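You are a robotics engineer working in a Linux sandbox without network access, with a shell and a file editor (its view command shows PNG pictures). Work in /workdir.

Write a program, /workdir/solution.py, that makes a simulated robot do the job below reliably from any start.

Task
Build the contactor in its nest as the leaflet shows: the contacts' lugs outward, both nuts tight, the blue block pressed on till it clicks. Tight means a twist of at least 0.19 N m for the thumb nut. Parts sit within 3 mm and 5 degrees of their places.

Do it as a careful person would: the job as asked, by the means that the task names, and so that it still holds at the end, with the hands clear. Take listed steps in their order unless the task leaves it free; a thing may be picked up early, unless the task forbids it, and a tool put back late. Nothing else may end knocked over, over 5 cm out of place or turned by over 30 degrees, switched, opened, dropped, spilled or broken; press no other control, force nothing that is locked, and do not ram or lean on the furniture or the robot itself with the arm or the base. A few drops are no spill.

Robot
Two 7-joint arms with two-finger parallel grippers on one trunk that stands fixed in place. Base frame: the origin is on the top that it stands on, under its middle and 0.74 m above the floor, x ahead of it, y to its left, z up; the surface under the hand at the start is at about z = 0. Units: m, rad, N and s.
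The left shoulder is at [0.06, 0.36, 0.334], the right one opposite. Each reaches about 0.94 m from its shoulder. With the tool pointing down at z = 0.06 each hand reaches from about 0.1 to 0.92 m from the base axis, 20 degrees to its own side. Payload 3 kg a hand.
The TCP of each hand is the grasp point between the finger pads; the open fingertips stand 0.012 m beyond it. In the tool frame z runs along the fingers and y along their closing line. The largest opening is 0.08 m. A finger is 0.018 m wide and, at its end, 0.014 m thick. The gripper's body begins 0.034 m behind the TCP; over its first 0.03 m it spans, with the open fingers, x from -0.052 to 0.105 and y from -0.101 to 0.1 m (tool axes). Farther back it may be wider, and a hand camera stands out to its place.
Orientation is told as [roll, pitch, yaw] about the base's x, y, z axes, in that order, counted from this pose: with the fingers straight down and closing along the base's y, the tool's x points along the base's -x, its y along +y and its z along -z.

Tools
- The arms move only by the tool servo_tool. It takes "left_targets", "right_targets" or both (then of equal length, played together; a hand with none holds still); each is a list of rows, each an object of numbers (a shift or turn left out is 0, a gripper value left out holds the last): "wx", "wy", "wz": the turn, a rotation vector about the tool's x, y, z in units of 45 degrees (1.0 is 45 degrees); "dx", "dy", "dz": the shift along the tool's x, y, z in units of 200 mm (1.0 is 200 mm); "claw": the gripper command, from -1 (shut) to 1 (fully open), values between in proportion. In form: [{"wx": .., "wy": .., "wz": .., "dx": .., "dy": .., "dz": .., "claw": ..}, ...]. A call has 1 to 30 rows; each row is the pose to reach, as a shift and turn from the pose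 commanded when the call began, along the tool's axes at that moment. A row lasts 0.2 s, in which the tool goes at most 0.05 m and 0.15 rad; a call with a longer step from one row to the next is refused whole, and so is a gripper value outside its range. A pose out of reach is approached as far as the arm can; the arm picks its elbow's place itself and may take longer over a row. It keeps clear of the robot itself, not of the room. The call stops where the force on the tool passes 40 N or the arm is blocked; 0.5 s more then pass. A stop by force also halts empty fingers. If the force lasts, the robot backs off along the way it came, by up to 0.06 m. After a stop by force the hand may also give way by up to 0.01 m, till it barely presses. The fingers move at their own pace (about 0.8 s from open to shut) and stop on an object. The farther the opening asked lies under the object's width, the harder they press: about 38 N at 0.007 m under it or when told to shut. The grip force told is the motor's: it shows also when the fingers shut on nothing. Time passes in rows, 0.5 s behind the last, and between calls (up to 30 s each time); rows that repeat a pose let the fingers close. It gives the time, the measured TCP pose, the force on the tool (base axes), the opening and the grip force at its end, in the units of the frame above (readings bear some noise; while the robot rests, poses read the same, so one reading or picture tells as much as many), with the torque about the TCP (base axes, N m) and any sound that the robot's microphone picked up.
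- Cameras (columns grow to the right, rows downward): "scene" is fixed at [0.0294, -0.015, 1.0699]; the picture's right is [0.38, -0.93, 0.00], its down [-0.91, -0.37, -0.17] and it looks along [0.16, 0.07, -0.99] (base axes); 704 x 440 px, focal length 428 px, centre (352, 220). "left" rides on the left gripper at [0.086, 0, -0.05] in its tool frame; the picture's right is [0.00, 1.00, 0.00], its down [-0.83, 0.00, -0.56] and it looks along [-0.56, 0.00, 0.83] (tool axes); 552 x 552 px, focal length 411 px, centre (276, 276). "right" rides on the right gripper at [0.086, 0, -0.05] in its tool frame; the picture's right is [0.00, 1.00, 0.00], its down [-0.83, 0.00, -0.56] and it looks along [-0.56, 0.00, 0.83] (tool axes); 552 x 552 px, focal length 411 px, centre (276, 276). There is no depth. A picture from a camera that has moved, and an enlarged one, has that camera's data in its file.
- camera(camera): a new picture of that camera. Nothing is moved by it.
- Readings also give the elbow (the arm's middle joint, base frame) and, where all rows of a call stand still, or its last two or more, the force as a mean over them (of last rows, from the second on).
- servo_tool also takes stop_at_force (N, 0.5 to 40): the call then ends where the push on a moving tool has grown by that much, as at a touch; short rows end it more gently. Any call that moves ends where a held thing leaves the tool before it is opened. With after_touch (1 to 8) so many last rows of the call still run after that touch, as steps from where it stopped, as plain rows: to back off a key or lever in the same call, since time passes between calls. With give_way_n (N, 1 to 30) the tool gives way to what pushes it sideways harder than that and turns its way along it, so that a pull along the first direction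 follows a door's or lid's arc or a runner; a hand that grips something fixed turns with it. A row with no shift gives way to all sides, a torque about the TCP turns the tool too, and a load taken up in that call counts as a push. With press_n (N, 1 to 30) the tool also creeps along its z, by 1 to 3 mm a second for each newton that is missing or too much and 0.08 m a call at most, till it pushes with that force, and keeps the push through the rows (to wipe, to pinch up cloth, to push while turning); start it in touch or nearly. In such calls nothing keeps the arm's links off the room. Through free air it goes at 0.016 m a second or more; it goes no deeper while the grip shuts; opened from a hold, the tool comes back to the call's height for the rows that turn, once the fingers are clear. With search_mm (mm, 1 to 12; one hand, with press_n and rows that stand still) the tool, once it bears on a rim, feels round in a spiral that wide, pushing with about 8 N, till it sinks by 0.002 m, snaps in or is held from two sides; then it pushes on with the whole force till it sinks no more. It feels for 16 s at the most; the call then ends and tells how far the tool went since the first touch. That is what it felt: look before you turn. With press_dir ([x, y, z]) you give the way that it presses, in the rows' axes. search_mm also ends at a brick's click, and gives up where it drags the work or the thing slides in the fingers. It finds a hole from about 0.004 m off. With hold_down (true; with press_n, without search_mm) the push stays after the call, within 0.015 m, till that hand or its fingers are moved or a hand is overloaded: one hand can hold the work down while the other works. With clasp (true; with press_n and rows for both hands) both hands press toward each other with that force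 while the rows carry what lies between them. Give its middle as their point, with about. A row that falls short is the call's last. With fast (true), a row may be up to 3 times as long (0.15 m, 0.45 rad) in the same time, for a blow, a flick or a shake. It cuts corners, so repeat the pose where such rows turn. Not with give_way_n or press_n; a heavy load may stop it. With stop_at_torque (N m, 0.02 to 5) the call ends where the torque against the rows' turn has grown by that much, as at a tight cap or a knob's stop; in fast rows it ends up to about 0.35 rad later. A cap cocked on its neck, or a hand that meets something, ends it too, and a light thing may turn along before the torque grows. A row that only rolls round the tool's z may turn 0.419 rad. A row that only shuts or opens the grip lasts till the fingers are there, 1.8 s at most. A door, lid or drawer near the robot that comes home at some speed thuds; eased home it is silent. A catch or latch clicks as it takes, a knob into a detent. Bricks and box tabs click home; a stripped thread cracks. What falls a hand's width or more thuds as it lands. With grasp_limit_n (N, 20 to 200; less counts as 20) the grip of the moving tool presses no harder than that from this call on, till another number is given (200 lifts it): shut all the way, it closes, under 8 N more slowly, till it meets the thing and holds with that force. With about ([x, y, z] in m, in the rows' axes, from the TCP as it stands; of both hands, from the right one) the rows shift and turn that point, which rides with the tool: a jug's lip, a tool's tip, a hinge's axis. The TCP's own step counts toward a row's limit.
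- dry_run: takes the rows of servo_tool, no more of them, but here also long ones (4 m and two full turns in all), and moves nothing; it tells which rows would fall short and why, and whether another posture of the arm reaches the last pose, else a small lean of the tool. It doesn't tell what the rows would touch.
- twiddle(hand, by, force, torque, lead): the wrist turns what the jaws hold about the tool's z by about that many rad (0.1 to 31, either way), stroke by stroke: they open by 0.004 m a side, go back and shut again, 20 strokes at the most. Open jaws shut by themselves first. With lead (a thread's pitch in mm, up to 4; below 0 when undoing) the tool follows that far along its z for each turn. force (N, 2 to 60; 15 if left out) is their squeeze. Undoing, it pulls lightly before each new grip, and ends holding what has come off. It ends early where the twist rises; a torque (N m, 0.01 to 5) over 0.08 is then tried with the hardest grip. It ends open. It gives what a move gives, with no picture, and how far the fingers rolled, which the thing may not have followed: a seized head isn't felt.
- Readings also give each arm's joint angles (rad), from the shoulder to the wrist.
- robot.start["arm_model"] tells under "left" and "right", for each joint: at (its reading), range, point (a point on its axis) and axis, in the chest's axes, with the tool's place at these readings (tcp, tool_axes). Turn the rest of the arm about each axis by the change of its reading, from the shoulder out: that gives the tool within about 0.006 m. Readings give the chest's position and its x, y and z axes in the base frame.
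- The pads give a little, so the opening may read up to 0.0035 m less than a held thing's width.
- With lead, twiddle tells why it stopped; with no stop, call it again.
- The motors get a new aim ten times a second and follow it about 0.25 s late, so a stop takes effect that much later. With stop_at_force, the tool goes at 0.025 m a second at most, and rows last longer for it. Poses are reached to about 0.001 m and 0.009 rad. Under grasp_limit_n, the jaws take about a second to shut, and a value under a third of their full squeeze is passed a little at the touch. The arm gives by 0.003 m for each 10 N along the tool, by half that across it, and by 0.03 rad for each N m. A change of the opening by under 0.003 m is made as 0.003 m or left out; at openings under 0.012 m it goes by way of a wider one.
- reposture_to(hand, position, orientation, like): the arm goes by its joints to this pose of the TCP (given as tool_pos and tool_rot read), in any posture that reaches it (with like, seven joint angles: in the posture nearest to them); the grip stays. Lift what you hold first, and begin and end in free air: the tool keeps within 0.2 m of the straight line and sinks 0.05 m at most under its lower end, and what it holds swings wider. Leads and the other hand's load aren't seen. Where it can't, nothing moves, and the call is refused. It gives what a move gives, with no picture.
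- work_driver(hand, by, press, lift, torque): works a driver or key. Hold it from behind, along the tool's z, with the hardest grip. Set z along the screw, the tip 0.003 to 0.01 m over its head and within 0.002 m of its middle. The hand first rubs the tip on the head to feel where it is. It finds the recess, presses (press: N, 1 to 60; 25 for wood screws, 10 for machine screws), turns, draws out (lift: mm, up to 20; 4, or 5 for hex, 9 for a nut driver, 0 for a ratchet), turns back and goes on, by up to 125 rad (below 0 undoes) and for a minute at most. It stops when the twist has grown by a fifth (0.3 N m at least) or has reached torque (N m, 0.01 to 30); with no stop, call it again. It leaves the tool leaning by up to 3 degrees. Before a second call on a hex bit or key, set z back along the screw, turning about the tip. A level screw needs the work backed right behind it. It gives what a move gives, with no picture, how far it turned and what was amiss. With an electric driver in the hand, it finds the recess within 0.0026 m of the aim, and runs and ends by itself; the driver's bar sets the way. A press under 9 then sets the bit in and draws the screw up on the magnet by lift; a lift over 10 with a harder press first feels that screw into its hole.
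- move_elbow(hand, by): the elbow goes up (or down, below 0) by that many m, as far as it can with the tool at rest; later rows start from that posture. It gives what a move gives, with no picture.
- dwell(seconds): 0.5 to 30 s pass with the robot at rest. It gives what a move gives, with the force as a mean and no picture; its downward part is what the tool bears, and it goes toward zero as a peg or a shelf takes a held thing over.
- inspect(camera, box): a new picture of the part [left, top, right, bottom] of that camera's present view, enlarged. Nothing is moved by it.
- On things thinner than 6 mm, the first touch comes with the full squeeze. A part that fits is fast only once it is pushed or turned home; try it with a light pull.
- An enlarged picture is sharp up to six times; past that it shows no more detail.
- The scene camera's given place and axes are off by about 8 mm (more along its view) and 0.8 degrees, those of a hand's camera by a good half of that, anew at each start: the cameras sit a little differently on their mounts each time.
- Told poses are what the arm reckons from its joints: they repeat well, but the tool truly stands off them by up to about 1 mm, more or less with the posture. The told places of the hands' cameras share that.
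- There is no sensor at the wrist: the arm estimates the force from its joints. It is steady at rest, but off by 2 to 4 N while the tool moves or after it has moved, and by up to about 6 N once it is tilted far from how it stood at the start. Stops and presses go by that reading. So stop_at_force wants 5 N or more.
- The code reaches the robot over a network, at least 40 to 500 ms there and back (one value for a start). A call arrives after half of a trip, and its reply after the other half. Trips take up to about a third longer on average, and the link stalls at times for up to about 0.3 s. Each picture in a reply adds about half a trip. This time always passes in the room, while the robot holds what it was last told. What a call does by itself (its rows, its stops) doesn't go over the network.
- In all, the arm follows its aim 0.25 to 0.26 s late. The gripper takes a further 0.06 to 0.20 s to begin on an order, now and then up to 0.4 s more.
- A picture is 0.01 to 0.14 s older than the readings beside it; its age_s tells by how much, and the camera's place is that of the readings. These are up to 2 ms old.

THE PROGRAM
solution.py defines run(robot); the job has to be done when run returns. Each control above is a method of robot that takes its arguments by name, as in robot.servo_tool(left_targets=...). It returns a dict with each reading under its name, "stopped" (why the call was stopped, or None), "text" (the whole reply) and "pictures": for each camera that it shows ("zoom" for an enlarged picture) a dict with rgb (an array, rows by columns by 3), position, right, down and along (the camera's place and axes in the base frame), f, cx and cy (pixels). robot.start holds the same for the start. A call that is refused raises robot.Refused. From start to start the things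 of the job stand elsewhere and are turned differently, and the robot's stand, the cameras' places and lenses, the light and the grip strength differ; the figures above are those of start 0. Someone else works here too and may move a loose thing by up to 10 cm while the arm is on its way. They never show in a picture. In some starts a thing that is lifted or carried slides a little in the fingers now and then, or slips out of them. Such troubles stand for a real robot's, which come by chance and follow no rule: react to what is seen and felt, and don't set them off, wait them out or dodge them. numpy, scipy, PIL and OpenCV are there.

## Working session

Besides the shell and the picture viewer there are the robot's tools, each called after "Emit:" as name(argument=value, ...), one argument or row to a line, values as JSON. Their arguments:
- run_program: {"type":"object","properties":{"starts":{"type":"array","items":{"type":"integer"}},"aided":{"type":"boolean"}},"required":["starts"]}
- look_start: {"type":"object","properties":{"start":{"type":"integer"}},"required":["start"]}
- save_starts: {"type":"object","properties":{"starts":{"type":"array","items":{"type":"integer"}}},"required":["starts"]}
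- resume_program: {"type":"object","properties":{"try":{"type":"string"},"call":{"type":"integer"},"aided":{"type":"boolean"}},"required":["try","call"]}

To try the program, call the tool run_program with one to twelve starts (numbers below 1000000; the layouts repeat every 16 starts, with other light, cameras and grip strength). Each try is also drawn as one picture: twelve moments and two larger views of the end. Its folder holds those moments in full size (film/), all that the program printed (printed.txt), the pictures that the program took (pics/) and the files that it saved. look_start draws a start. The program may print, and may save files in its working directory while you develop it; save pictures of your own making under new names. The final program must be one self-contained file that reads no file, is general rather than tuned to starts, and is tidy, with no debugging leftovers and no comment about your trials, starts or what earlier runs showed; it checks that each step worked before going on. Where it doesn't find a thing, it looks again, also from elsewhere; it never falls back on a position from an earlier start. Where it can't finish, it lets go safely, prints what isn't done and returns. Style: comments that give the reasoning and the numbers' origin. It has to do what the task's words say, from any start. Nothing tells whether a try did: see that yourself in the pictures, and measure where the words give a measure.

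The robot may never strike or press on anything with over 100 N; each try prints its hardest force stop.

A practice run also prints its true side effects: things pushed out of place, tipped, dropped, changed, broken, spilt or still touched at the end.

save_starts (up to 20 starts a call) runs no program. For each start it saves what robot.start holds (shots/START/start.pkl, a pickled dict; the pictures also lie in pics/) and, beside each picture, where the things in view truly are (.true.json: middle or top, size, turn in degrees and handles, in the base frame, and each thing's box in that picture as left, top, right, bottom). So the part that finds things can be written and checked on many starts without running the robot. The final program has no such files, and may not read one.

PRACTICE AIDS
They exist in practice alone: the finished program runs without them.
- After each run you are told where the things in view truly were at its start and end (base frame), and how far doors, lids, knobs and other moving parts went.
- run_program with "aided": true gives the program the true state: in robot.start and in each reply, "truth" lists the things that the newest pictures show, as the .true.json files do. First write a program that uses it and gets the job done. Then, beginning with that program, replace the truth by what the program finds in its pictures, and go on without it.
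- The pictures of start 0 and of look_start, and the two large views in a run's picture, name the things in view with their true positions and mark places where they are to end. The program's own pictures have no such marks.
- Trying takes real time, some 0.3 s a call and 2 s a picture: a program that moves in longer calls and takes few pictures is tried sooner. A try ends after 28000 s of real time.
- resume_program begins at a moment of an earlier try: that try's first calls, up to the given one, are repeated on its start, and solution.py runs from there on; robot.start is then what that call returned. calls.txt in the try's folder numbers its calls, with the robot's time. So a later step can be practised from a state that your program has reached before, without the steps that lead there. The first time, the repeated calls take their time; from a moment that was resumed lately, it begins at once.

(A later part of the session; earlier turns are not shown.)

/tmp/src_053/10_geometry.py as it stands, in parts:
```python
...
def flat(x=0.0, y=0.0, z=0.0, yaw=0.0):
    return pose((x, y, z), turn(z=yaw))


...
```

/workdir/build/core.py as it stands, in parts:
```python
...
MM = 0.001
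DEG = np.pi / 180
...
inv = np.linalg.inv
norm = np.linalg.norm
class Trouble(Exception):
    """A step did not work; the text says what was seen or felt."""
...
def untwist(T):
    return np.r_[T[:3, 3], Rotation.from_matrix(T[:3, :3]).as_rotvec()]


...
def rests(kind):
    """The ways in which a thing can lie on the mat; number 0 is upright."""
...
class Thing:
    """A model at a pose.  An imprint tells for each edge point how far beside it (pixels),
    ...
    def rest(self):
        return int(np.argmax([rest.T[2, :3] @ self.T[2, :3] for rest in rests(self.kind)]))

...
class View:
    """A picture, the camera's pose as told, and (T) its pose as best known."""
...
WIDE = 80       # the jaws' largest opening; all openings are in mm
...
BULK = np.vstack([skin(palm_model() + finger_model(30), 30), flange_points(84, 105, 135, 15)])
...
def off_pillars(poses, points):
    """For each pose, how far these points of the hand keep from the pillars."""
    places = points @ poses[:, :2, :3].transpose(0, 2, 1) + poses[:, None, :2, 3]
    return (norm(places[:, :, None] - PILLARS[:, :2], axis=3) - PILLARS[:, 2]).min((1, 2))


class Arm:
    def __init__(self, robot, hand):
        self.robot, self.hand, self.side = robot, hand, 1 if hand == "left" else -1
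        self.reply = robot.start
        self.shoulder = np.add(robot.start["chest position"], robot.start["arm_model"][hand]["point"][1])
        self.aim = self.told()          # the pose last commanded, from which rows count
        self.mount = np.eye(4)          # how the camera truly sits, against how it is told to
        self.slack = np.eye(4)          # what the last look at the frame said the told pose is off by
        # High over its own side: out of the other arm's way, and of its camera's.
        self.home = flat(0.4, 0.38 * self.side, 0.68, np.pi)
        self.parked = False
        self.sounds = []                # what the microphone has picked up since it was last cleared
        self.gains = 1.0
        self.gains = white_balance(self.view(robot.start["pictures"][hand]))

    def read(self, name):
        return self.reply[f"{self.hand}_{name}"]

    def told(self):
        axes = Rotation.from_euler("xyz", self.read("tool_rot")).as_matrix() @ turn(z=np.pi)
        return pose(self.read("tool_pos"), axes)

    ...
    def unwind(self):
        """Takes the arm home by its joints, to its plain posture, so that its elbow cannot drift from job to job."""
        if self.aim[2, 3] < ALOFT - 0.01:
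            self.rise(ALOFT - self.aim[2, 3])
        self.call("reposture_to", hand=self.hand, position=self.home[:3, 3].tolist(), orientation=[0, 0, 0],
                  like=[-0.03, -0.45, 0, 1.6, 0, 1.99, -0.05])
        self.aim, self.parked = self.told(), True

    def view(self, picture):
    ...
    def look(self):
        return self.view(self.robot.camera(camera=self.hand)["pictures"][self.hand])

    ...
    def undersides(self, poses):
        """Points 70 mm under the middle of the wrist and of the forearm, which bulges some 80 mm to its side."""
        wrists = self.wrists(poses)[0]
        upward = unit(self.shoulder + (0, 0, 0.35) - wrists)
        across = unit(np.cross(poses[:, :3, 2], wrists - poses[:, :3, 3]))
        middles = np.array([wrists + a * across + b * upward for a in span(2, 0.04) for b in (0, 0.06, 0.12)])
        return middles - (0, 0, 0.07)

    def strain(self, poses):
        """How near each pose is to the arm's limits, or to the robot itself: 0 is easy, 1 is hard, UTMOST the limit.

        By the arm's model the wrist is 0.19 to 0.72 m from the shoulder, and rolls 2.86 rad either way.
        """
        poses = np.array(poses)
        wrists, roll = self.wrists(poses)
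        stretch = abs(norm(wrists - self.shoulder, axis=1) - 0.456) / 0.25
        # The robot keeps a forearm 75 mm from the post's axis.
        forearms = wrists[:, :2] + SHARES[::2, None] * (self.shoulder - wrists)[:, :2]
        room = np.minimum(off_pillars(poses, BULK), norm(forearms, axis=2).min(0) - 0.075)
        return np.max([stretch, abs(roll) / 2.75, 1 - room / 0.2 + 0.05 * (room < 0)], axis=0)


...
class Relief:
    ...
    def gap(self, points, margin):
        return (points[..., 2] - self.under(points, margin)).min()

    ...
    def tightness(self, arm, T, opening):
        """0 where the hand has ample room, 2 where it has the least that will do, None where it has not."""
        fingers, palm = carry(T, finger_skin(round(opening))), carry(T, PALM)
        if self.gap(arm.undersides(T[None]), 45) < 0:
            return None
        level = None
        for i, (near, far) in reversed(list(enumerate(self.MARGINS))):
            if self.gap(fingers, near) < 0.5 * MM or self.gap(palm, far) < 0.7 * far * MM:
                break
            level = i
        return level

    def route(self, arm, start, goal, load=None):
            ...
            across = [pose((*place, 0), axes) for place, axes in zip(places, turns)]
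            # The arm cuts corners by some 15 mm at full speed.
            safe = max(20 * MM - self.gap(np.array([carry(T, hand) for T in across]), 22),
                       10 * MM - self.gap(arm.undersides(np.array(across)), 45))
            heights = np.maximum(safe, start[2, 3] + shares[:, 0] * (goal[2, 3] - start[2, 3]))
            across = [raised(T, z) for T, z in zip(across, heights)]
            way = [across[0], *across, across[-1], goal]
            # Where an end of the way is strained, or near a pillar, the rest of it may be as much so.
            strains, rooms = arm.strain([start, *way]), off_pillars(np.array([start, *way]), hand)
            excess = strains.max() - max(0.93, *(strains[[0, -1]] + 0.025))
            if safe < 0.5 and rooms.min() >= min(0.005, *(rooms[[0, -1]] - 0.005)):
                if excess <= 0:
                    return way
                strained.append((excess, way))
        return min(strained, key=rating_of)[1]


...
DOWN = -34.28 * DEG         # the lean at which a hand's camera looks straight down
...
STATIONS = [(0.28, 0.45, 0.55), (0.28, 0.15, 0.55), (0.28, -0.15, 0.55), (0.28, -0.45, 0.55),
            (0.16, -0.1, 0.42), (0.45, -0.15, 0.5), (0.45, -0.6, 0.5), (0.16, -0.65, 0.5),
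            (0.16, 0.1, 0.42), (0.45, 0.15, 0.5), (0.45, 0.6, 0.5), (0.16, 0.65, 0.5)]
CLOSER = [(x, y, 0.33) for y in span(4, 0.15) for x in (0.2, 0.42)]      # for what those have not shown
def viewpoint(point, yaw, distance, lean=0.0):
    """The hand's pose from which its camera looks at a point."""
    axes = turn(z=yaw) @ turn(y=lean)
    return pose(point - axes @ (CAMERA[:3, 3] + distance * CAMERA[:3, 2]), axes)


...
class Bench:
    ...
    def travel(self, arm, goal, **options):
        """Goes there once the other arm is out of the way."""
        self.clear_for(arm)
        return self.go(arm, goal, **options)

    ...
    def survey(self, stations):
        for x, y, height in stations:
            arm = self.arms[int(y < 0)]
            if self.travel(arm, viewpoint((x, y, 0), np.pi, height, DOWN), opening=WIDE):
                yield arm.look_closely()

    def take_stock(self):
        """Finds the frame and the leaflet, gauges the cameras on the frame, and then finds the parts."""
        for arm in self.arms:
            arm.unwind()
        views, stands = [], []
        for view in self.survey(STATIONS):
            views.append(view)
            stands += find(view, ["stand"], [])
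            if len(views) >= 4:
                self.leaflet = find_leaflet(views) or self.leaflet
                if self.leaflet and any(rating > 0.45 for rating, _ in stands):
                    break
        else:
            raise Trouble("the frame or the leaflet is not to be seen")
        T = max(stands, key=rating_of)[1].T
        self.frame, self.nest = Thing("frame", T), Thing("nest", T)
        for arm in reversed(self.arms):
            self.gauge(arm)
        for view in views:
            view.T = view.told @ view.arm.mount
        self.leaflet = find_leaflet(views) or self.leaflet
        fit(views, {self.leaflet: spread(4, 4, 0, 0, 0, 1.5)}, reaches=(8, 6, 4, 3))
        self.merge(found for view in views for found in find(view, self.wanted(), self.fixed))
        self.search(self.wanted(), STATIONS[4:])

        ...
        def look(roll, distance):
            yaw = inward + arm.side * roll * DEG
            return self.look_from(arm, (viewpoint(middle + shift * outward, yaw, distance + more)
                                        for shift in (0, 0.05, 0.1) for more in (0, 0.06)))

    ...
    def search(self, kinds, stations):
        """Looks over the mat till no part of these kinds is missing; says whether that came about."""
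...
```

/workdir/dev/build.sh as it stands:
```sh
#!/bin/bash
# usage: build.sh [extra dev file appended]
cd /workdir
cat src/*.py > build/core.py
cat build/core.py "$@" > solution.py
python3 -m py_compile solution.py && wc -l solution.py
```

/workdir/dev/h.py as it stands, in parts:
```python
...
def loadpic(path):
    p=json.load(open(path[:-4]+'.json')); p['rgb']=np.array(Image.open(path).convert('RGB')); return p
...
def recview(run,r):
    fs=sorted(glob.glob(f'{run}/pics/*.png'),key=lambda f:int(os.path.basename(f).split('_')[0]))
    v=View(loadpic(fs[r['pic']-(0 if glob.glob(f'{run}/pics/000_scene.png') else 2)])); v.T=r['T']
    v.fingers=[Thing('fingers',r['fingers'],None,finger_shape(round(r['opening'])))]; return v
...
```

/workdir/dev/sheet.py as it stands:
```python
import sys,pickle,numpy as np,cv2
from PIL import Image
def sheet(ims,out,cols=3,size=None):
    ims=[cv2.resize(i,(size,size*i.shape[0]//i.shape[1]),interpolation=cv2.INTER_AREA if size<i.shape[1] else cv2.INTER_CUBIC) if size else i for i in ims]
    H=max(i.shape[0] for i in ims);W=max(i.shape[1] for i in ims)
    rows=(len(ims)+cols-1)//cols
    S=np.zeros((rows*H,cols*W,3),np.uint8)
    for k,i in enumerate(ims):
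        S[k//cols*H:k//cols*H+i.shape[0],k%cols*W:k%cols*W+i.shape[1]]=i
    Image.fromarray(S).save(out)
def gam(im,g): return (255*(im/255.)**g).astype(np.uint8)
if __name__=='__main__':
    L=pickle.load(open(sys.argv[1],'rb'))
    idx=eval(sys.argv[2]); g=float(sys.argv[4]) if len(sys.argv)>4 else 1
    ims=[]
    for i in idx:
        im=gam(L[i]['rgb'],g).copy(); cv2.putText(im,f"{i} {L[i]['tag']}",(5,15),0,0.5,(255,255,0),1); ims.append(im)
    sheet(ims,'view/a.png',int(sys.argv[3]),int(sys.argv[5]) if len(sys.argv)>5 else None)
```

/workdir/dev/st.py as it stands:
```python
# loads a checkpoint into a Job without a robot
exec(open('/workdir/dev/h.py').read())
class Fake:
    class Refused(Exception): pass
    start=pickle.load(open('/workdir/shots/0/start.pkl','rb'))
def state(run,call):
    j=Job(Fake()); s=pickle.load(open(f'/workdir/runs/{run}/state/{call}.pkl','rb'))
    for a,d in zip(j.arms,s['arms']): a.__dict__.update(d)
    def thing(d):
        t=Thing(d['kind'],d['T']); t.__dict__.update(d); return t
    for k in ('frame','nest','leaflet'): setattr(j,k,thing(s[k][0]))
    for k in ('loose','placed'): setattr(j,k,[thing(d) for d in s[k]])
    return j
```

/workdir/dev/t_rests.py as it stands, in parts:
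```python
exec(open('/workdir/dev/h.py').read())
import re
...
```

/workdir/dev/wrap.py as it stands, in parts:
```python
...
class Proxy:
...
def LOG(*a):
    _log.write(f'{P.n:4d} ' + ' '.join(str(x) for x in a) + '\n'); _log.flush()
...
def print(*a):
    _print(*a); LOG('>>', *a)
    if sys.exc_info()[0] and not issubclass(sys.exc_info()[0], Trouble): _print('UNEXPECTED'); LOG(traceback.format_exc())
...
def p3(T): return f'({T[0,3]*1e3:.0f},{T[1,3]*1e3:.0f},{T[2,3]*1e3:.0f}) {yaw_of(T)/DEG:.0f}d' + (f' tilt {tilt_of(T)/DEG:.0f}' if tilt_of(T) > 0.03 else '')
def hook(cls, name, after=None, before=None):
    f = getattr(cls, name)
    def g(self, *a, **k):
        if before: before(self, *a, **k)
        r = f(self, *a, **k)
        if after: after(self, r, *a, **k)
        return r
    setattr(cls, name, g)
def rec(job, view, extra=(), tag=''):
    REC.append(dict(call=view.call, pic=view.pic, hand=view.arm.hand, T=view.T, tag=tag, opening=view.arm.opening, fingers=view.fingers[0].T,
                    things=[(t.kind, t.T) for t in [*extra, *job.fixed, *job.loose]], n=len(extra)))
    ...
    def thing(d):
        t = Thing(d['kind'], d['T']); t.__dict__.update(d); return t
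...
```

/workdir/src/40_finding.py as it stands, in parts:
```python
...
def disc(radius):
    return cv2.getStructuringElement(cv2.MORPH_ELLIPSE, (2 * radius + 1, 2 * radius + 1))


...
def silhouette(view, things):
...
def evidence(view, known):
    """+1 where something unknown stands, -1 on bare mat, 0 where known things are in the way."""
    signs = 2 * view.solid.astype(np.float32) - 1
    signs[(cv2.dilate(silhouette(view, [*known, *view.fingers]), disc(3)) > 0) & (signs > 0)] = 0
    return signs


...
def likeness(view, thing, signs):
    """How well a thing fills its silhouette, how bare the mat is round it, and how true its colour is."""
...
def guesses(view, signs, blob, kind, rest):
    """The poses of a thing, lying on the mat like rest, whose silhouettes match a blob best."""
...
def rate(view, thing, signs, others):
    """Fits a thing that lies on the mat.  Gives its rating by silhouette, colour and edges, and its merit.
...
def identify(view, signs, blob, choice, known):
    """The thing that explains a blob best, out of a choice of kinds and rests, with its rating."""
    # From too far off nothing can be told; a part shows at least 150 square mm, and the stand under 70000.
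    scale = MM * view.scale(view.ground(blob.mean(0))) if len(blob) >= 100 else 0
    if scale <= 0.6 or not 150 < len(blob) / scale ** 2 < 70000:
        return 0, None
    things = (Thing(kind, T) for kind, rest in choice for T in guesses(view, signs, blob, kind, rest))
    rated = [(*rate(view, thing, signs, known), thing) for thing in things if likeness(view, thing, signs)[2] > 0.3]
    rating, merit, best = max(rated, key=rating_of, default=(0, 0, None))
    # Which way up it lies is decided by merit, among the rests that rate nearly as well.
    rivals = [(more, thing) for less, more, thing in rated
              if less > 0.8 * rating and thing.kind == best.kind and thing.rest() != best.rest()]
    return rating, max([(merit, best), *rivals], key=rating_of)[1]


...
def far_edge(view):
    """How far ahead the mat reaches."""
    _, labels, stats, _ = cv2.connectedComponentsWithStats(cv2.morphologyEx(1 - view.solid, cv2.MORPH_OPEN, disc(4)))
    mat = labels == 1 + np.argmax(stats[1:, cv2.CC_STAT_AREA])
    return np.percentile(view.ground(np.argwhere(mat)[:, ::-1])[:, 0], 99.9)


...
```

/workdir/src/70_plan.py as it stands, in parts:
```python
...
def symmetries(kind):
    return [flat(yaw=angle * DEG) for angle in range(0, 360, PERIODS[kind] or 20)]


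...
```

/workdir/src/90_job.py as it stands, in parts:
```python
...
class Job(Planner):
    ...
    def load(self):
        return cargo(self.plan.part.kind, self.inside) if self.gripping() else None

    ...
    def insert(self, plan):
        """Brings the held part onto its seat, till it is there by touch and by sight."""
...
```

```bash
cd /workdir && grep -n "SETBACKS =" -B2 -A2 src/10_geometry.py && sed -n 1,26p src/10_geometry.py && python3 - <<'E'
import sys,re; sys.path.insert(0,'/workdir/dev'); from ed import *
sub('''        self.parked = False
        self.sounds = []  ''','''        self.parked = False
        self.bound = np.inf             # how far ahead it may come; a wall stands just behind the bench
        self.sounds = []  ''')
sub('''    def strain(self, poses):
''','''    def off_wall(self, poses):
        """For each pose, how far the hand and the wrist keep within the bound.

        The wrist's housings are 60 mm in radius; the last one is 0.25 m up the hand.
        """
        housings = np.vstack([self.undersides(poses)[..., 0], poses[:, 0] @ (0, 0, 0.25, 1)]).max(0) + 0.06
        return self.bound - np.maximum(housings, (poses[:, 0, :3] @ BULK.T).max(1) + poses[:, 0, 3])

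    def strain(self, poses):
''')
sub('''        if self.gap(arm.undersides(T[None]), 45) < 0:
''','''        if self.gap(arm.undersides(T[None]), 45) < 0 or arm.off_wall(T[None])[0] < 0:
''')
sub('''            strains, rooms = arm.strain([start, *way]), off_pillars(np.array([start, *way]), hand)
            excess = strains.max() - max(0.93, *(strains[[0, -1]] + 0.025))
            if safe < 0.5 and rooms.min() >= min(0.005, *(rooms[[0, -1]] - 0.005)):
''','''            poses = np.array([start, *way])
            strains, rooms, walls = arm.strain(poses), off_pillars(poses, hand), arm.off_wall(poses)
            excess = strains.max() - max(0.93, *(strains[[0, -1]] + 0.025))
            clear = rooms.min() >= min(0.005, *(rooms[[0, -1]] - 0.005)) and walls.min() >= min(0, walls[0]) - 0.005
            if safe < 0.5 and clear:
''')
sub('''            (0.16, -0.1, 0.42), (0.45, -0.15, 0.5), (0.45, -0.6, 0.5), (0.16, -0.65, 0.5),
            (0.16, 0.1, 0.42), (0.45, 0.15, 0.5), (0.45, 0.6, 0.5), (0.16, 0.65, 0.5)]''','''            (0.16, -0.1, 0.42), (0.45, -0.15, 0.5), (0.45, -0.6, 0.5), (0.16, -0.65, 0.5),
            (0.16, 0.1, 0.42), (0.45, 0.15, 0.5), (0.45, 0.6, 0.5), (0.16, 0.65, 0.5)]''')
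sub('''            arm = self.arms[int(y < 0)]
            if self.travel(arm, viewpoint((x, y, 0), np.pi, height, DOWN), opening=WIDE):
''','''            arm, T = self.arms[int(y < 0)], viewpoint((x, y, 0), np.pi, height, DOWN)
            if self.travel(arm, flat(min(0.0, arm.off_wall(T[None])[0])) @ T, opening=WIDE):
''')
sub('''        """Finds the frame and the leaflet, gauges the cameras on the frame, and then finds the parts."""
        for arm in self.arms:
            arm.unwind()
''','''        """Finds the bench's edge, the frame and the leaflet, gauges the cameras on the frame, and finds the parts."""
        for arm in self.arms:
            arm.unwind()
        edge = max(far_edge(arm.look()) for arm in self.arms)
        for arm in self.arms:
            arm.bound = edge
''')
sub('''    # Which way up it lies is decided by merit, among the rests that rate nearly as well.
    rivals = [(more, thing) for less, more, thing in rated
              if less > 0.8 * rating and thing.kind == best.kind and thing.rest() != best.rest()]
''','''    # Which way up it lies, and which way round if it has fallen, is decided by merit among those that rate nearly as well.
    rivals = [(more, thing) for less, more, thing in rated
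              if less > 0.8 * rating and thing.kind == best.kind and (thing.rest() or best.rest())]
''')
E
cat dev/t_rests.py; cat dev/t_rest.py
```

```text
39-
40-# A picture that shows next to nothing may also make a fit break down; that is one more reason to look again.
41:SETBACKS = (Trouble, ValueError, cv2.error)
42-
43-
"""Builds the contactor in its nest, in the leaflet's order.

The hand cameras do all the looking.  Every thing has a small solid model, and
the model's edges are fitted to the pictures: to find a part on the mat, to see
how it lies in the fingers, to see where its seat is, and to check that it sits.
Parts that cannot be taken straight to their seat (too near an arm's foot, the
leaflet or the frame, or too far off) are first fetched to a free spot.

Poses are 4 x 4 matrices in metres.  Models and grips are written in millimetres.
"""
import itertools
from collections import Counter, namedtuple
from contextlib import suppress
from functools import cached_property, lru_cache

import cv2
import numpy as np
from scipy.optimize import least_squares
from scipy.spatial.transform import Rotation

MM = 0.001
DEG = np.pi / 180
BOTH = (-1, 1)
inv = np.linalg.inv
norm = np.linalg.norm

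exec(open('/workdir/dev/h.py').read())
import re
fix={('023_start4',42):0,('023_start4',43):0}
for run in sorted(sum((glob.glob('/workdir/runs/'+a+'*') for a in sys.argv[1:]),[])):
    REC=pickle.load(open(run+'/rec.pkl','rb')); name=os.path.basename(run); last=None
    for line in open(run+'/dev.log'):
        m=re.search(r'PICK (\w+) \w+ \((-?\d+),(-?\d+)',line)
        if m: place=np.array([float(m[2]),float(m[3])])*MM; new=True
        m=re.search(r'reconsider (\w+) rest (\d) pic (\d+)',line)
        if not m or not new: continue
        new=False; kind,truth,pic=m[1],int(m[2]),int(m[3]); truth=fix.get((name,pic),truth)
        r=[r for r in REC if r['pic']==pic][-1]; v=recview(run,r); th=[Thing(*t) for t in r['things']]
        me=min((t for t in th if t.kind==kind),key=lambda t:norm(t.T[:2,3]-place)); others=[t for t in th if t is not me]
        signs=evidence(v,others); count,labels=cv2.connectedComponents(cv2.morphologyEx(np.uint8(signs>0),cv2.MORPH_OPEN,disc(2)))
        if not ((silhouette(v,[me])>0)&(labels>0)).any(): print(name,pic,'NO BLOB'); continue
        lab=np.bincount(labels[(silhouette(v,[me])>0)&(labels>0)]).argmax(); blob=np.argwhere((labels==lab)&(signs>0))[:,::-1]
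        out=[]
        for n,rest in enumerate(rests(kind)):
            c=[]
            for T in guesses(v,signs,blob,kind,rest.T):
                t=Thing(kind,T); s=settle(v,t,others); f,b,col=likeness(v,t,signs); N=len(v.visible(t,others)); c.append((N*(s-0.35)*((f+b)/2)**2,(f+b)/2,s,N))
            if c: out.append((n,*max(c)))
        best=max(out,key=lambda o:o[1])[0]; old=max(out,key=lambda o:o[2]*o[3]**.5)[0]
        print(name[4:],pic,kind,'truth',truth,'OK ' if best==truth else 'BAD','OK ' if old==truth else 'BAD',' | '.join('%d: %.0f %.2f %.2f %d'%o for o in out))
exec(open('/workdir/dev/h.py').read())
for kind in FALLS:
    for n,r in enumerate(rests(kind)):
        if not n: continue
        th=Thing(kind,r.T); assert th.rest()==n
        print(kind,n,'->',r.back,'top %.1f'%(th.top()*1e3),'pt',r.point.round(1))
        for g in fallen_grips(kind,n):
            if g.cost==0 and g is [x for x in fallen_grips(kind,n) if x.cost==0 and abs(tilt_of(r.T@x.T)-tilt_of(r.T@g.T))<0.01][0]:
                h0=r.T@g.T; h1=g.leaves@g.T; t=Thing(kind,g.leaves)
                print('    pick z %.1f tilt %.0f  place z %.1f tilt %.0f  drop %.1f  off-rest %.0f'%(h0[2,3]*1e3,tilt_of(h0)/DEG,h1[2,3]*1e3,tilt_of(h1)/DEG,t.corners()[:,2].min()*1e3,np.arccos(g.leaves[2,:3]@rests(kind)[g.rest].T[2,:3])/DEG), 'clear', Relief([th]).gap(carry(h0,finger_skin(round(g.opening))),1).round(4), Relief([th]).gap(carry(h0,PALM),4).round(4))
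```

```bash
cd /workdir && cat > dev/t_flip.py <<'E'
exec(open('/workdir/dev/h.py').read())
import re
from multiprocessing import Pool
def one(run):
    out=[]
    try: REC=pickle.load(open(run+'/rec.pkl','rb'))
    except Exception: return out
    name=os.path.basename(run); new=False
    for line in open(run+'/dev.log'):
        m=re.search(r'PICK (\w+) \w+ \((-?\d+),(-?\d+)',line)
        if m: place=np.array([float(m[2]),float(m[3])])*MM; new=True
        m=re.search(r'reconsider (\w+) rest (\d) pic (\d+)',line)
        if not m or not new or m[2]=='0': continue
        new=False; kind,pic=m[1],int(m[3])
        rs=[r for r in REC if r['pic']==pic]
        if not rs: continue
        r=rs[-1]; v=recview(run,r); th=[Thing(*t) for t in r['things']]
        me=min((t for t in th if t.kind==kind),key=lambda t:norm(t.T[:2,3]-place)); others=[t for t in th if t is not me]
        signs=evidence(v,others); count,labels=cv2.connectedComponents(cv2.morphologyEx(np.uint8(signs>0),cv2.MORPH_OPEN,disc(2)))
        if not ((silhouette(v,[me])>0)&(labels>0)).any(): continue
        lab=np.bincount(labels[(silhouette(v,[me])>0)&(labels>0)]).argmax(); blob=np.argwhere((labels==lab)&(signs>0))[:,::-1]
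        things=[Thing(kind,T) for rest in rests(kind) for T in guesses(v,signs,blob,kind,rest.T)]
        rated=[(*rate(v,t,signs,others),t) for t in things if likeness(v,t,signs)[2]>0.3]
        if not rated: continue
        rating,merit,best=max(rated,key=rating_of)
        old=max([(merit,best)]+[(b,t) for a,b,t in rated if a>0.8*rating and t.rest()!=best.rest()],key=rating_of)[1]
        nw=max([(merit,best)]+[(b,t) for a,b,t in rated if a>0.8*rating and (t.rest() or best.rest())],key=rating_of)[1]
        def same(a,b): return min(norm(untwist(inv(a.T)@b.T@tw)[3:]) for tw in symmetries(kind))<15*DEG
        flag='' if same(old,nw) else 'CHANGED'
        if flag or not same(nw,me) or kind in('rail','chute','carrier'):
            out.append(f'{name} {pic} {kind} {flag} old==before {same(old,me)} new==before {same(nw,me)} '+' | '.join('r%d %.2f %.0f%s'%(t.rest(),a,b,'*'*same(t,me)) for a,b,t in sorted(rated,key=rating_of,reverse=True)[:5]))
        else: out.append(None)
    return out
runs=[r for r in sorted(glob.glob('/workdir/runs/0[345]*')) if os.path.exists(r+'/dev.log')]
with Pool(os.cpu_count()) as p: res=sum(p.map(one,runs,1),[])
print(len(res)); print('\n'.join(filter(None,res)))
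E
nproc; time python3 dev/t_flip.py
```

```text
2multiprocessing.pool.RemoteTraceback: 
"""
Traceback (most recent call last):
  File "/workdir/dev/t_flip.py", line 31, in one
    out.append(f'{name} {pic} {kind} {flag} old==before {same(old,me)} new==before {same(nw,me)} '+' | '.join('r%d %.2f %.0f%s'%(t.rest(),a,b,'*'*same(t,me)) for a,b,t in sorted(rated,key=rating_of,reverse=True)[:5]))
                                                                                                   ~~~~~~~~~~^^^^^^^^^^^^^^^^^^^^^^^^^^^^^^^^^^^^^^^^^^^^^^^^^^^^^^^^^^^^^^^^^^^^^^^^^^^^^^^^^^^^^^^^^^^^^^^^^^^^^^^^^^^
  File "/workdir/dev/t_flip.py", line 31, in <genexpr>
    out.append(f'{name} {pic} {kind} {flag} old==before {same(old,me)} new==before {same(nw,me)} '+' | '.join('r%d %.2f %.0f%s'%(t.rest(),a,b,'*'*same(t,me)) for a,b,t in sorted(rated,key=rating_of,reverse=True)[:5]))
                                                                                                                                              ~~~^~~~~~~~~~~
TypeError: can't multiply sequence by non-int of type 'numpy.bool'
"""

The above exception was the direct cause of the following exception:

Traceback (most recent call last):
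  File "/workdir/dev/t_flip.py", line 35, in <module>
    with Pool(os.cpu_count()) as p: res=sum(p.map(one,runs,1),[])
                                            ~~~~~^^^^^^^^^^^^
TypeError: can't multiply sequence by non-int of type 'numpy.bool'

real	0m3.604s
user	0m5.678s
sys	0m0.191s
```

```bash
cd /workdir && sed -i 's/def same(a,b): return min/def same(a,b): return bool(min/; s/<15\*DEG$/<15*DEG)/' dev/t_flip.py && time python3 dev/t_flip.py
```

```text
multiprocessing.pool.RemoteTraceback: 
"""
Traceback (most recent call last):
  File "/workdir/dev/t_flip.py", line 17, in one
    r=rs[-1]; v=recview(run,r); th=[Thing(*t) for t in r['things']]
                ~~~~~~~^^^^^^^
  File "<string>", line 23, in recview
IndexError: list index out of range
"""

The above exception was the direct cause of the following exception:

Traceback (most recent call last):
  File "/workdir/dev/t_flip.py", line 35, in <module>
    with Pool(os.cpu_count()) as p: res=sum(p.map(one,runs,1),[])
                                            ~~~~~^^^^^^^^^^^^
IndexError: list index out of range

real	0m5.352s
user	0m8.944s
sys	0m0.191s
```

```bash
cd /workdir && python3 - <<'E'
s=open('dev/t_flip.py').read()
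s=s.replace("        r=rs[-1]; v=recview(run,r); th=","        r=rs[-1]\n        try: v=recview(run,r)\n        except IndexError: continue\n        th=")
open('dev/t_flip.py','w').write(s)
E
time python3 dev/t_flip.py
```

```text
30
033_start0 136 contact CHANGED old==before False new==before False r2 0.47 10 | r2 0.46 12 | r0 0.41 10 | r1 0.40 -0* | r1 0.36 -1
033_start0 138 contact  old==before False new==before False r2 0.50 19 | r2 0.45 11 | r0 0.42 10 | r1 0.40 2* | r1 0.36 -4
033_start3 121 rail  old==before True new==before True r1 0.83 204* | r0 0.25 -18
033_start3 125 rail CHANGED old==before False new==before True r1 0.85 105 | r1 0.84 196*
033_start3 127 rail CHANGED old==before False new==before True r1 0.85 104 | r1 0.83 190*
033_start3 129 rail  old==before True new==before True r1 0.84 196* | r1 0.84 100
041_start66 57 carrier  old==before True new==before True r1 0.61 96*
041_start66 62 carrier  old==before True new==before True r1 0.52 59*
051_start133 189 bridge  old==before False new==before False r2 0.36 4
055_start123 69 rail  old==before False new==before False r0 0.28 -18
055_start123 73 rail  old==before True new==before True r1 0.66 90*
056_start123 53 rail  old==before False new==before False r1 0.68 49 | r1 0.48 -19*
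056_start123 54 rail  old==before False new==before False r1 0.58 37 | r1 0.48 10*
056_start123 55 rail  old==before False new==before False r1 0.59 35 | r1 0.42 -21*
056_start123 56 rail  old==before False new==before False r1 0.52 31 | r1 0.44 8*
056_start123 57 rail  old==before False new==before False r1 0.81 88 | r1 0.58 15*
056_start123 58 rail  old==before False new==before False r1 0.64 47
056_start123 59 rail  old==before False new==before False r1 0.79 83 | r1 0.58 13*
real	0m5.345s
user	0m8.970s
sys	0m0.151s
```

```bash
cd /workdir && python3 - <<'E'
s=open('dev/h.py').read()
s=s.replace("""    v=View(loadpic(fs[r['pic']-(0 if glob.glob(f'{run}/pics/000_scene.png') else 2)])); v.T=r['T']""","""    c=[loadpic(fs[i]) for i in (r['pic'],r['pic']-2,r['pic']-3) if 0<=i<len(fs)]
    v=View(min(c,key=lambda p:norm(np.array(p['position'])-r['T'][:3,3]))); v.T=r['T']""")
open('dev/h.py','w').write(s)
E
time python3 dev/t_flip.py
```

```text
33
033_start0 136 contact CHANGED old==before False new==before False r2 0.47 10 | r2 0.46 12 | r0 0.41 10 | r1 0.40 -0* | r1 0.36 -1
033_start0 138 contact  old==before False new==before False r2 0.50 19 | r2 0.45 11 | r0 0.42 10 | r1 0.40 2* | r1 0.36 -4
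033_start3 121 rail  old==before True new==before True r1 0.83 204* | r0 0.25 -18
033_start3 125 rail CHANGED old==before False new==before True r1 0.85 105 | r1 0.84 196*
033_start3 127 rail CHANGED old==before False new==before True r1 0.85 104 | r1 0.83 190*
033_start3 129 rail  old==before True new==before True r1 0.84 196* | r1 0.84 100
041_start66 57 carrier  old==before True new==before True r1 0.61 96*
041_start66 62 carrier  old==before True new==before True r1 0.52 59*
051_start133 189 bridge  old==before False new==before False r2 0.36 4
055_start123 69 rail  old==before True new==before True r1 0.82 125*
055_start123 73 rail  old==before True new==before True r1 0.66 90*
056_start123 49 rail  old==before True new==before True r1 0.81 139*
056_start123 53 rail CHANGED old==before False new==before True r1 0.80 88 | r1 0.75 133*
056_start123 54 rail  old==before False new==before False r1 0.85 106 | r1 0.60 25*
056_start123 55 rail CHANGED old==before False new==before True r1 0.78 80 | r1 0.74 128*
056_start123 56 rail  old==before False new==before False r1 0.84 102 | r1 0.61 27*
056_start123 57 rail CHANGED old==before False new==before True r1 0.79 82 | r1 0.73 118*
056_start123 58 rail  old==before False new==before False r1 0.82 93 | r1 0.59 19*
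056_start123 59 rail CHANGED old==before False new==before True r1 0.80 86 | r1 0.68 87*
056_start123 60 rail  old==before False new==before False r1 0.83 97 | r1 0.60 21*
real	0m6.254s
user	0m10.042s
sys	0m0.183s
```

```bash
cd /workdir && python3 - <<'E'
import sys,re; sys.path.insert(0,'/workdir/dev'); from ed import *
sub('''    # Which way up it lies, and which way round if it has fallen, is decided by merit among those that rate nearly as well.
''','''    # Which way up it lies, and which way round if fallen, is decided by merit, among poses that rate nearly as well.
''')
E
cat >> dev/wrap.py <<'E'
_fe = far_edge
def far_edge(view):
    r = _fe(view); LOG('edge %.3f' % r); return r
E
awk 'length>120' src/*.py; dev/build.sh dev/wrap.py dev/opt_mid.py
```

```text
2647 solution.py
```

Emit:
resume_program(
  try="053_start123",
  call=308,
)

```text
start 123: the program ran to its end; ended at 822 s after 168 calls; force stops 0; side effects: none; picture: runs/057_start123/film.png
truly, at the start (base frame, m): magnet coil middle [0.476, 0.292, 0.014], turned 36.0 degrees; return spring middle [0.397, -0.068, 0.007], turned -177.0 degrees; contact carrier middle [0.391, 0.334, 0.02], turned 71.0 degrees; contact bridge middle [0.213, -0.179, 0.006], turned -129.0 degrees; contact bridge middle [0.207, -0.283, 0.006], turned 57.0 degrees; contact bridge middle [0.298, -0.263, 0.006], turned -151.0 degrees; terminal rail middle [0.267, 0.204, 0.011], turned 67.0 degrees; fixed contact middle [0.399, -0.379, 0.01], turned 137.0 degrees; fixed contact middle [0.438, -0.278, 0.01], turned 97.0 degrees; fixed contact middle [0.113, 0.035, 0.01], turned -104.0 degrees; terminal rail middle [0.076, 0.225, 0.011], turned 6.0 degrees; fixed contact middle [0.125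, -0.042, 0.01], turned 26.0 degrees; fixed contact middle [0.274, -0.192, 0.01], turned -162.0 degrees; fixed contact middle [0.17, -0.031, 0.01], turned -177.0 degrees; arc chute middle [0.39, 0.109, 0.02], turned -123.0 degrees; thumb nut middle [0.256, -0.448, 0.007], turned 113.0 degrees
truly, at the end (base frame, m): contact carrier middle [0.25, 0.001, 0.074], turned 90.0 degrees; contact bridge middle [0.213, -0.179, 0.006], turned -129.0 degrees; contact bridge middle [0.207, -0.283, 0.006], turned 57.0 degrees; contact bridge middle [0.298, -0.263, 0.006], turned -151.0 degrees; terminal rail middle [0.28, 0.0, 0.077], turned 90.0 degrees; fixed contact middle [0.399, -0.379, 0.01], turned 137.0 degrees; fixed contact middle [0.438, -0.278, 0.01], turned 97.0 degrees; fixed contact middle [0.322, 0.141, 0.01], turned 90.0 degrees; terminal rail middle [0.22, 0.001, 0.077], turned 90.0 degrees; fixed contact middle [0.125, -0.042, 0.01], turned 26.0 degrees; fixed contact middle [0.274, -0.192, 0.01], turned -162.0 degrees; arc chute middle [0.141, 0.139, 0.02], turned 180.0 degrees; auxiliary block middle [0.27, -0.134, 0.013], turned 84.0 degrees; magnet frame middle [0.25, 0.0, 0.063], turned -90.0 degrees; leaflet middle [0.559, 0.0, 0.133], turned -90.0 degrees
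```

```bash
cd /workdir && cut -c1-200 runs/057_start123/dev.log | grep -v '\[dry\]' | grep -v ' off \| held ' | head -70
```

```text
   5 edge 0.694
   6 edge 0.698
  45    calibrated 4 0.52 0.58 0.58 0.60
  45 gauge right -6.1 0.1 -6.6 0.5 0.5 0.3 frame 249.7 1.2 -0.1 -0.0 -0.0 90.0 nest -0.2 -0.1 -0.0 0.0 0.0 0.0
  52    short -2.6 -1.4 -2.5 -0.1 0.3 0.4 at (157,-27,260) -162d [0.112, -0.876, 1.161, 2.576, 0.859, 1.183, 0.991]
  53    short -2.7 -1.3 -2.4 -0.1 0.3 0.4 at (157,-27,260) -162d [0.112, -0.876, 1.161, 2.576, 0.859, 1.183, 0.991]
  63    calibrated 4 0.48 0.57 0.55 0.56
  63 gauge left 0.1 -1.8 -6.7 0.4 0.2 -0.0 frame 247.9 -0.2 -0.1 -0.0 0.0 90.1 nest -0.4 0.1 -0.0 0.0 0.0 0.1
 103    new rail (80,231,13) -176d tilt 90 rest 1 pic 50
 103 stock leaflet (552,0,-0) 90d missing {} 14 [('contact', '(360,-141,0) -180d'), ('block', '(267,-133,-0) 84d'), ('contact', '(396,-379,0) 137d'), ('contact', '(272,-193,0) -162d'), ('bridge', '(21
 103 checkpoint cpu 17
 104    reaches left rail (151,239,30) 173d tilt 48 True
 105    workable left rail (151,239,30) 173d tilt 48 (430,320,13) -90d tilt 90 True
 105 PICK rail left (80,231,13) -176d tilt 90 w 0.0 hand (151,239,30) 173d tilt 48 -> MAT (430,320,13) -90d tilt 90 drop None rest 1 1
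 108    reconsider rail rest 1 pic 51
 119    [servo_tool stopped: stopped in row 5 (left hand): the force on the tool changed by as much as was asked; the c]
 122    gone rail (430,320,13) -90d tilt 90 pic 53
 122    new rail (418,320,13) -101d tilt 90 rest 1 pic 53
 122 checkpoint cpu 20
 126    reaches right rail (389,326,20) 169d tilt 30 True
 127    workable right rail (389,326,20) 169d tilt 30 (282,279,2) -120d tilt 10 True
 127 PICK rail right (418,320,13) -101d tilt 90 w 65 hand (389,326,20) 169d tilt 30 -> MAT (282,279,2) -120d tilt 10 drop None rest 1 0
 131    reconsider rail rest 1 pic 54
 135    took 0.1 0.1 -0.1 0.3 -0.5 -0.4 z 13.7 sup 0.74 open 63.6 pic 55
 141    [servo_tool stopped: stopped in row 5 (right hand): the force on the tool changed by as much as was asked; the ]
 144 checkpoint cpu 21
 145    workable right rail (280,280,28) -30d (218,-0,66) -90d True
 145 PICK rail right (280,280,0) -120d w 65 hand (280,280,28) -30d -> (0,30,66) 180d drop 0.0 rest 0 0
 149    reconsider rail rest 0 pic 58
 153    took -0.1 0.1 0.3 0.1 -0.6 -0.2 z 0.9 sup 0.67 open 64.0 pic 59
 157    poor reg 0.55 pic 60
 163    left -0.0
 166    SITS rail -0.5 -0.1 -0.0 -0.2 -0.0 0.3 sup 0.78 0.55 0.26 0.26 0.25 pic 64
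 166 END real 175 cpu 23
```

```bash
cd /workdir && grep -h "stopped:" runs/0[345]*/dev.log | grep -v '>>' | sed 's/^ *[0-9]* *//; s/row [0-9]*/row N/; s/(left hand)\|(right hand)//; s/[0-9][0-9.]*/#/g' | cut -c1-110 | sort | uniq -c | sort -rn | head -20; grep -l "passed its limit" runs/0[345]*/dev.log; cat dev/t_stress.py | head -50
```

```text
    503 [servo_tool stopped: stopped in row N : the force on the tool changed by as much as was asked; the ]
    433 [servo_tool stopped: stopped in row N : the force on the tool changed by as much as was asked; the c]
    393 [twiddle stopped: the twist at the wrist rose to the torque asked for]
     67 [servo_tool stopped: stopped in row N : the force on the tool changed by as much as was asked; the]
     31 [servo_tool stopped: stopped in row N : the held thing left the tool; the commanded pose is now the]
     27 [servo_tool stopped: stopped in row N : the held thing left the tool; the commanded pose is now the ]
     10 [servo_tool stopped: stopped in row N : it sank and bears again, or is held from two sides; the comm]
      5 [servo_tool stopped: stopped in row N : it sank and bears again, or is held from two sides; the com]
      4 [servo_tool stopped: stopped in row N : the held thing left the tool; the commanded pose is now th]
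      4 [servo_tool stopped: stopped in row N : the force on the tool passed its limit at # N (the readings are from a
      1 [twiddle stopped: the arm was blocked (arm near the robot's body); the commanded pose is now the measured on]
runs/030_start17/dev.log
runs/032_start20/dev.log
runs/036_start44/dev.log
runs/056_start123/dev.log
exec(open('/workdir/dev/st.py').read())
import re
Arm.can=lambda a,p,o=None: a.strain(p).max()<0.985
Bench.clear_for=lambda s,a:None
rng=np.random.default_rng(int(sys.argv[1])); picksl=[]
for f in glob.glob('/workdir/runs/03[02]*/dev.log'):
    last=None
    for l in open(f):
        if 'checkpoint' in l: last=int(l.split()[0])
        m=re.search(r'PICK (\w+) \w+ \((-?\d+),(-?\d+),',l)
        if m: picksl.append((f.split('/')[3],last,m[1],np.array([int(m[2]),int(m[3])])*MM))
n=bad=0; t0=time.time(); rough=0
while time.time()-t0<float(sys.argv[2]):
    run,call,kind,xy=picksl[rng.integers(len(picksl))]
    j=state(run,call); ps=[p for p in j.loose if p.kind==kind]
    if not ps: continue
    part=min(ps,key=lambda p:norm(p.T[:2,3]-xy)); rest=0 if rng.random()<0.4 else rng.integers(1,len(rests(kind)))
    part.T=flat(*(part.T[:2,3]+rng.normal(0,0.035,2)),0,rng.uniform(0,7))@rests(kind)[rest].T
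    if Relief(j.besides(part)).under(carry(part.T,part.shape.points),1).max()>0 or (norm(part.corners()[:,None,:2]-PILLARS[:,:2],axis=2)-PILLARS[:,2]+0.015).min()<0: continue
    for a in j.arms: a.aim=a.home; a.parked=False
    t=time.time(); p=j.seating_plan([part]) or j.freeing_plan([part]); n+=1; rough+=bool(p and p.grip.cost>=6)
    if not p: bad+=1; print(run,call,kind,rest,pp(part.T),'foot %.0f'%((norm(part.middle()[:2]-PILLARS[:,:2],axis=1)).min()*1e3),'leaf %.0f'%(abs((inv(j.leaflet.T)@part.T)[1,3])*1e3-90),'frame %.0f'%(norm(part.T[:2,3]-j.frame.T[:2,3])*1e3),len(j.placed),'%.0fs'%(time.time()-t),flush=True)
print(n,'cases',bad,'no plan',rough,'rough')
```

```bash
cd /workdir && for r in 030_start17 032_start20 036_start44; do echo == $r; grep -B4 -A2 "passed its limit" runs/$r/dev.log | cut -c1-210; done; sed -i 's/    for a in j.arms: a.aim=a.home; a.parked=False/    for a in j.arms: a.aim=a.home; a.parked=False; a.bound=j.frame.T[0,3]+0.44/' dev/t_stress.py; (timeout 500 python3 dev/t_stress.py 1 400 > /tmp/s1.txt 2>&1 &  timeout 500 python3 dev/t_stress.py 2 400 > /tmp/s2.txt 2>&1; wait); cat /tmp/s1.txt /tmp/s2.txt
```

```text
== 030_start17
 173 PICK carrier right (307,142,0) 9d w 5 hand (336,146,42) -81d -> MAT (240,200,0) -30d drop None rest 0 0
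 178    not sighted carrier pic 57
 181 >> Setback: the fingers closed to 13.3 mm on the carrier, not to 5
 181 RECOVER at (340,144,41) -81d gripping False
 183    [servo_tool stopped: stopped in row 2 (right hand): the force on the tool passed its limit at 40 N (the readings are from after the stop); the commanded pose is now the measured one]
 183 >> Setback: the right arm stopped on its way: stopped in row 2 (right hand): the force on the tool passed its limit at 40 N (the readings are from after the stop); the commanded pose is now the measured on
 183 RECOVER at (339,144,42) -80d gripping False
 186    new carrier (309,140,0) 10d rest 0 pic 58
== 032_start20
 521       off 0.5 -0.4 7.1 0.2 0.0 0.1 frame sup 0.71 F [1.6, 0.3, -0.8]
 523    held 0.2 -0.4 0.6 -0.2 0.0 -0.1 sup 0.82 open 45.4 pic 156
 523       off 0.7 -0.1 1.7 0.4 0.0 0.1 frame sup 0.72 F [0.3, -1.0, 2.8]
 523    left 1.7
 524    [servo_tool stopped: stopped in row 1 (right hand): the force on the tool passed its limit at 40 N (the readings are from after the stop); the commanded pose is now the measured one]
 526    SITS bridge -0.7 0.2 0.5 -0.1 -1.1 -0.4 sup 0.80 0.52 0.55 0.48 0.54 pic 157
 526 checkpoint cpu 48
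== 036_start44
   0 checkpoint cpu 0
   2 PICK bridge right (10,-88,0) 167d w 0.0 hand (8,-94,15) -83d -> MAT (200,-100,0) -60d drop None rest 0 0
   8    [servo_tool stopped: stopped in row 4 (right hand): the force on the tool passed its limit at 40 N (the readings are from after the stop); the commanded pose is now the measured one]
  16    held 0.0 -0.0 0.0 0.0 0.0 -0.0 sup 0.18 open 15.2 pic 4
  17    [reach] ar as the arm can: row 2 (row 2: joint 3, 7 at its end (1 is at the shoulder); short by 0.006 m and 0.0 rad)
030_start30 605 nut 2 (144.1,-310.7,14.0) yaw -1.2 tilt 180.0 foot 98 leaf 373 frame 438 16 1s
032_start26 81 contact 2 (369.8,0.4,10.0) yaw 178.8 tilt 153.0 foot 370 leaf 156 frame 89 0 1s
206 cases 2 no plan 64 rough
220 cases 0 no plan 63 rough
```

```bash
cd /workdir && python3 - <<'E'
import sys,re; sys.path.insert(0,'/workdir/dev'); from ed import *
sub('''        self.aim, self.parked = self.told(), True
''','''        self.aim, self.parked = self.told(), not self.reply["stopped"]
        if not self.parked:
            raise Trouble(f"the {self.hand} arm stopped on its way home: {self.reply['stopped']}")
''')
E
cat >> dev/wrap.py <<'E'
def _f0(a, tool, **k): a._f = np.array(a.read('wrist_force'))
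def _f1(a, r, tool, **k):
    f = np.array(a.read('wrist_force'))
    if norm(f) > 9 and tool == 'servo_tool' and not k.get('press_n'):
        names = [fr.name for fr in traceback.extract_stack() if fr.name not in ('g', 'call', '_f1', 'servo')][-3:]
        LOG('   FORCE', f, 'was', a._f, 'at', p3(a.told()), 'open %.1f' % a.opening, names)
hook(Arm, 'call', _f1, _f0)
E
dev/build.sh dev/wrap.py dev/opt.py
```

```text
2621 solution.py
```

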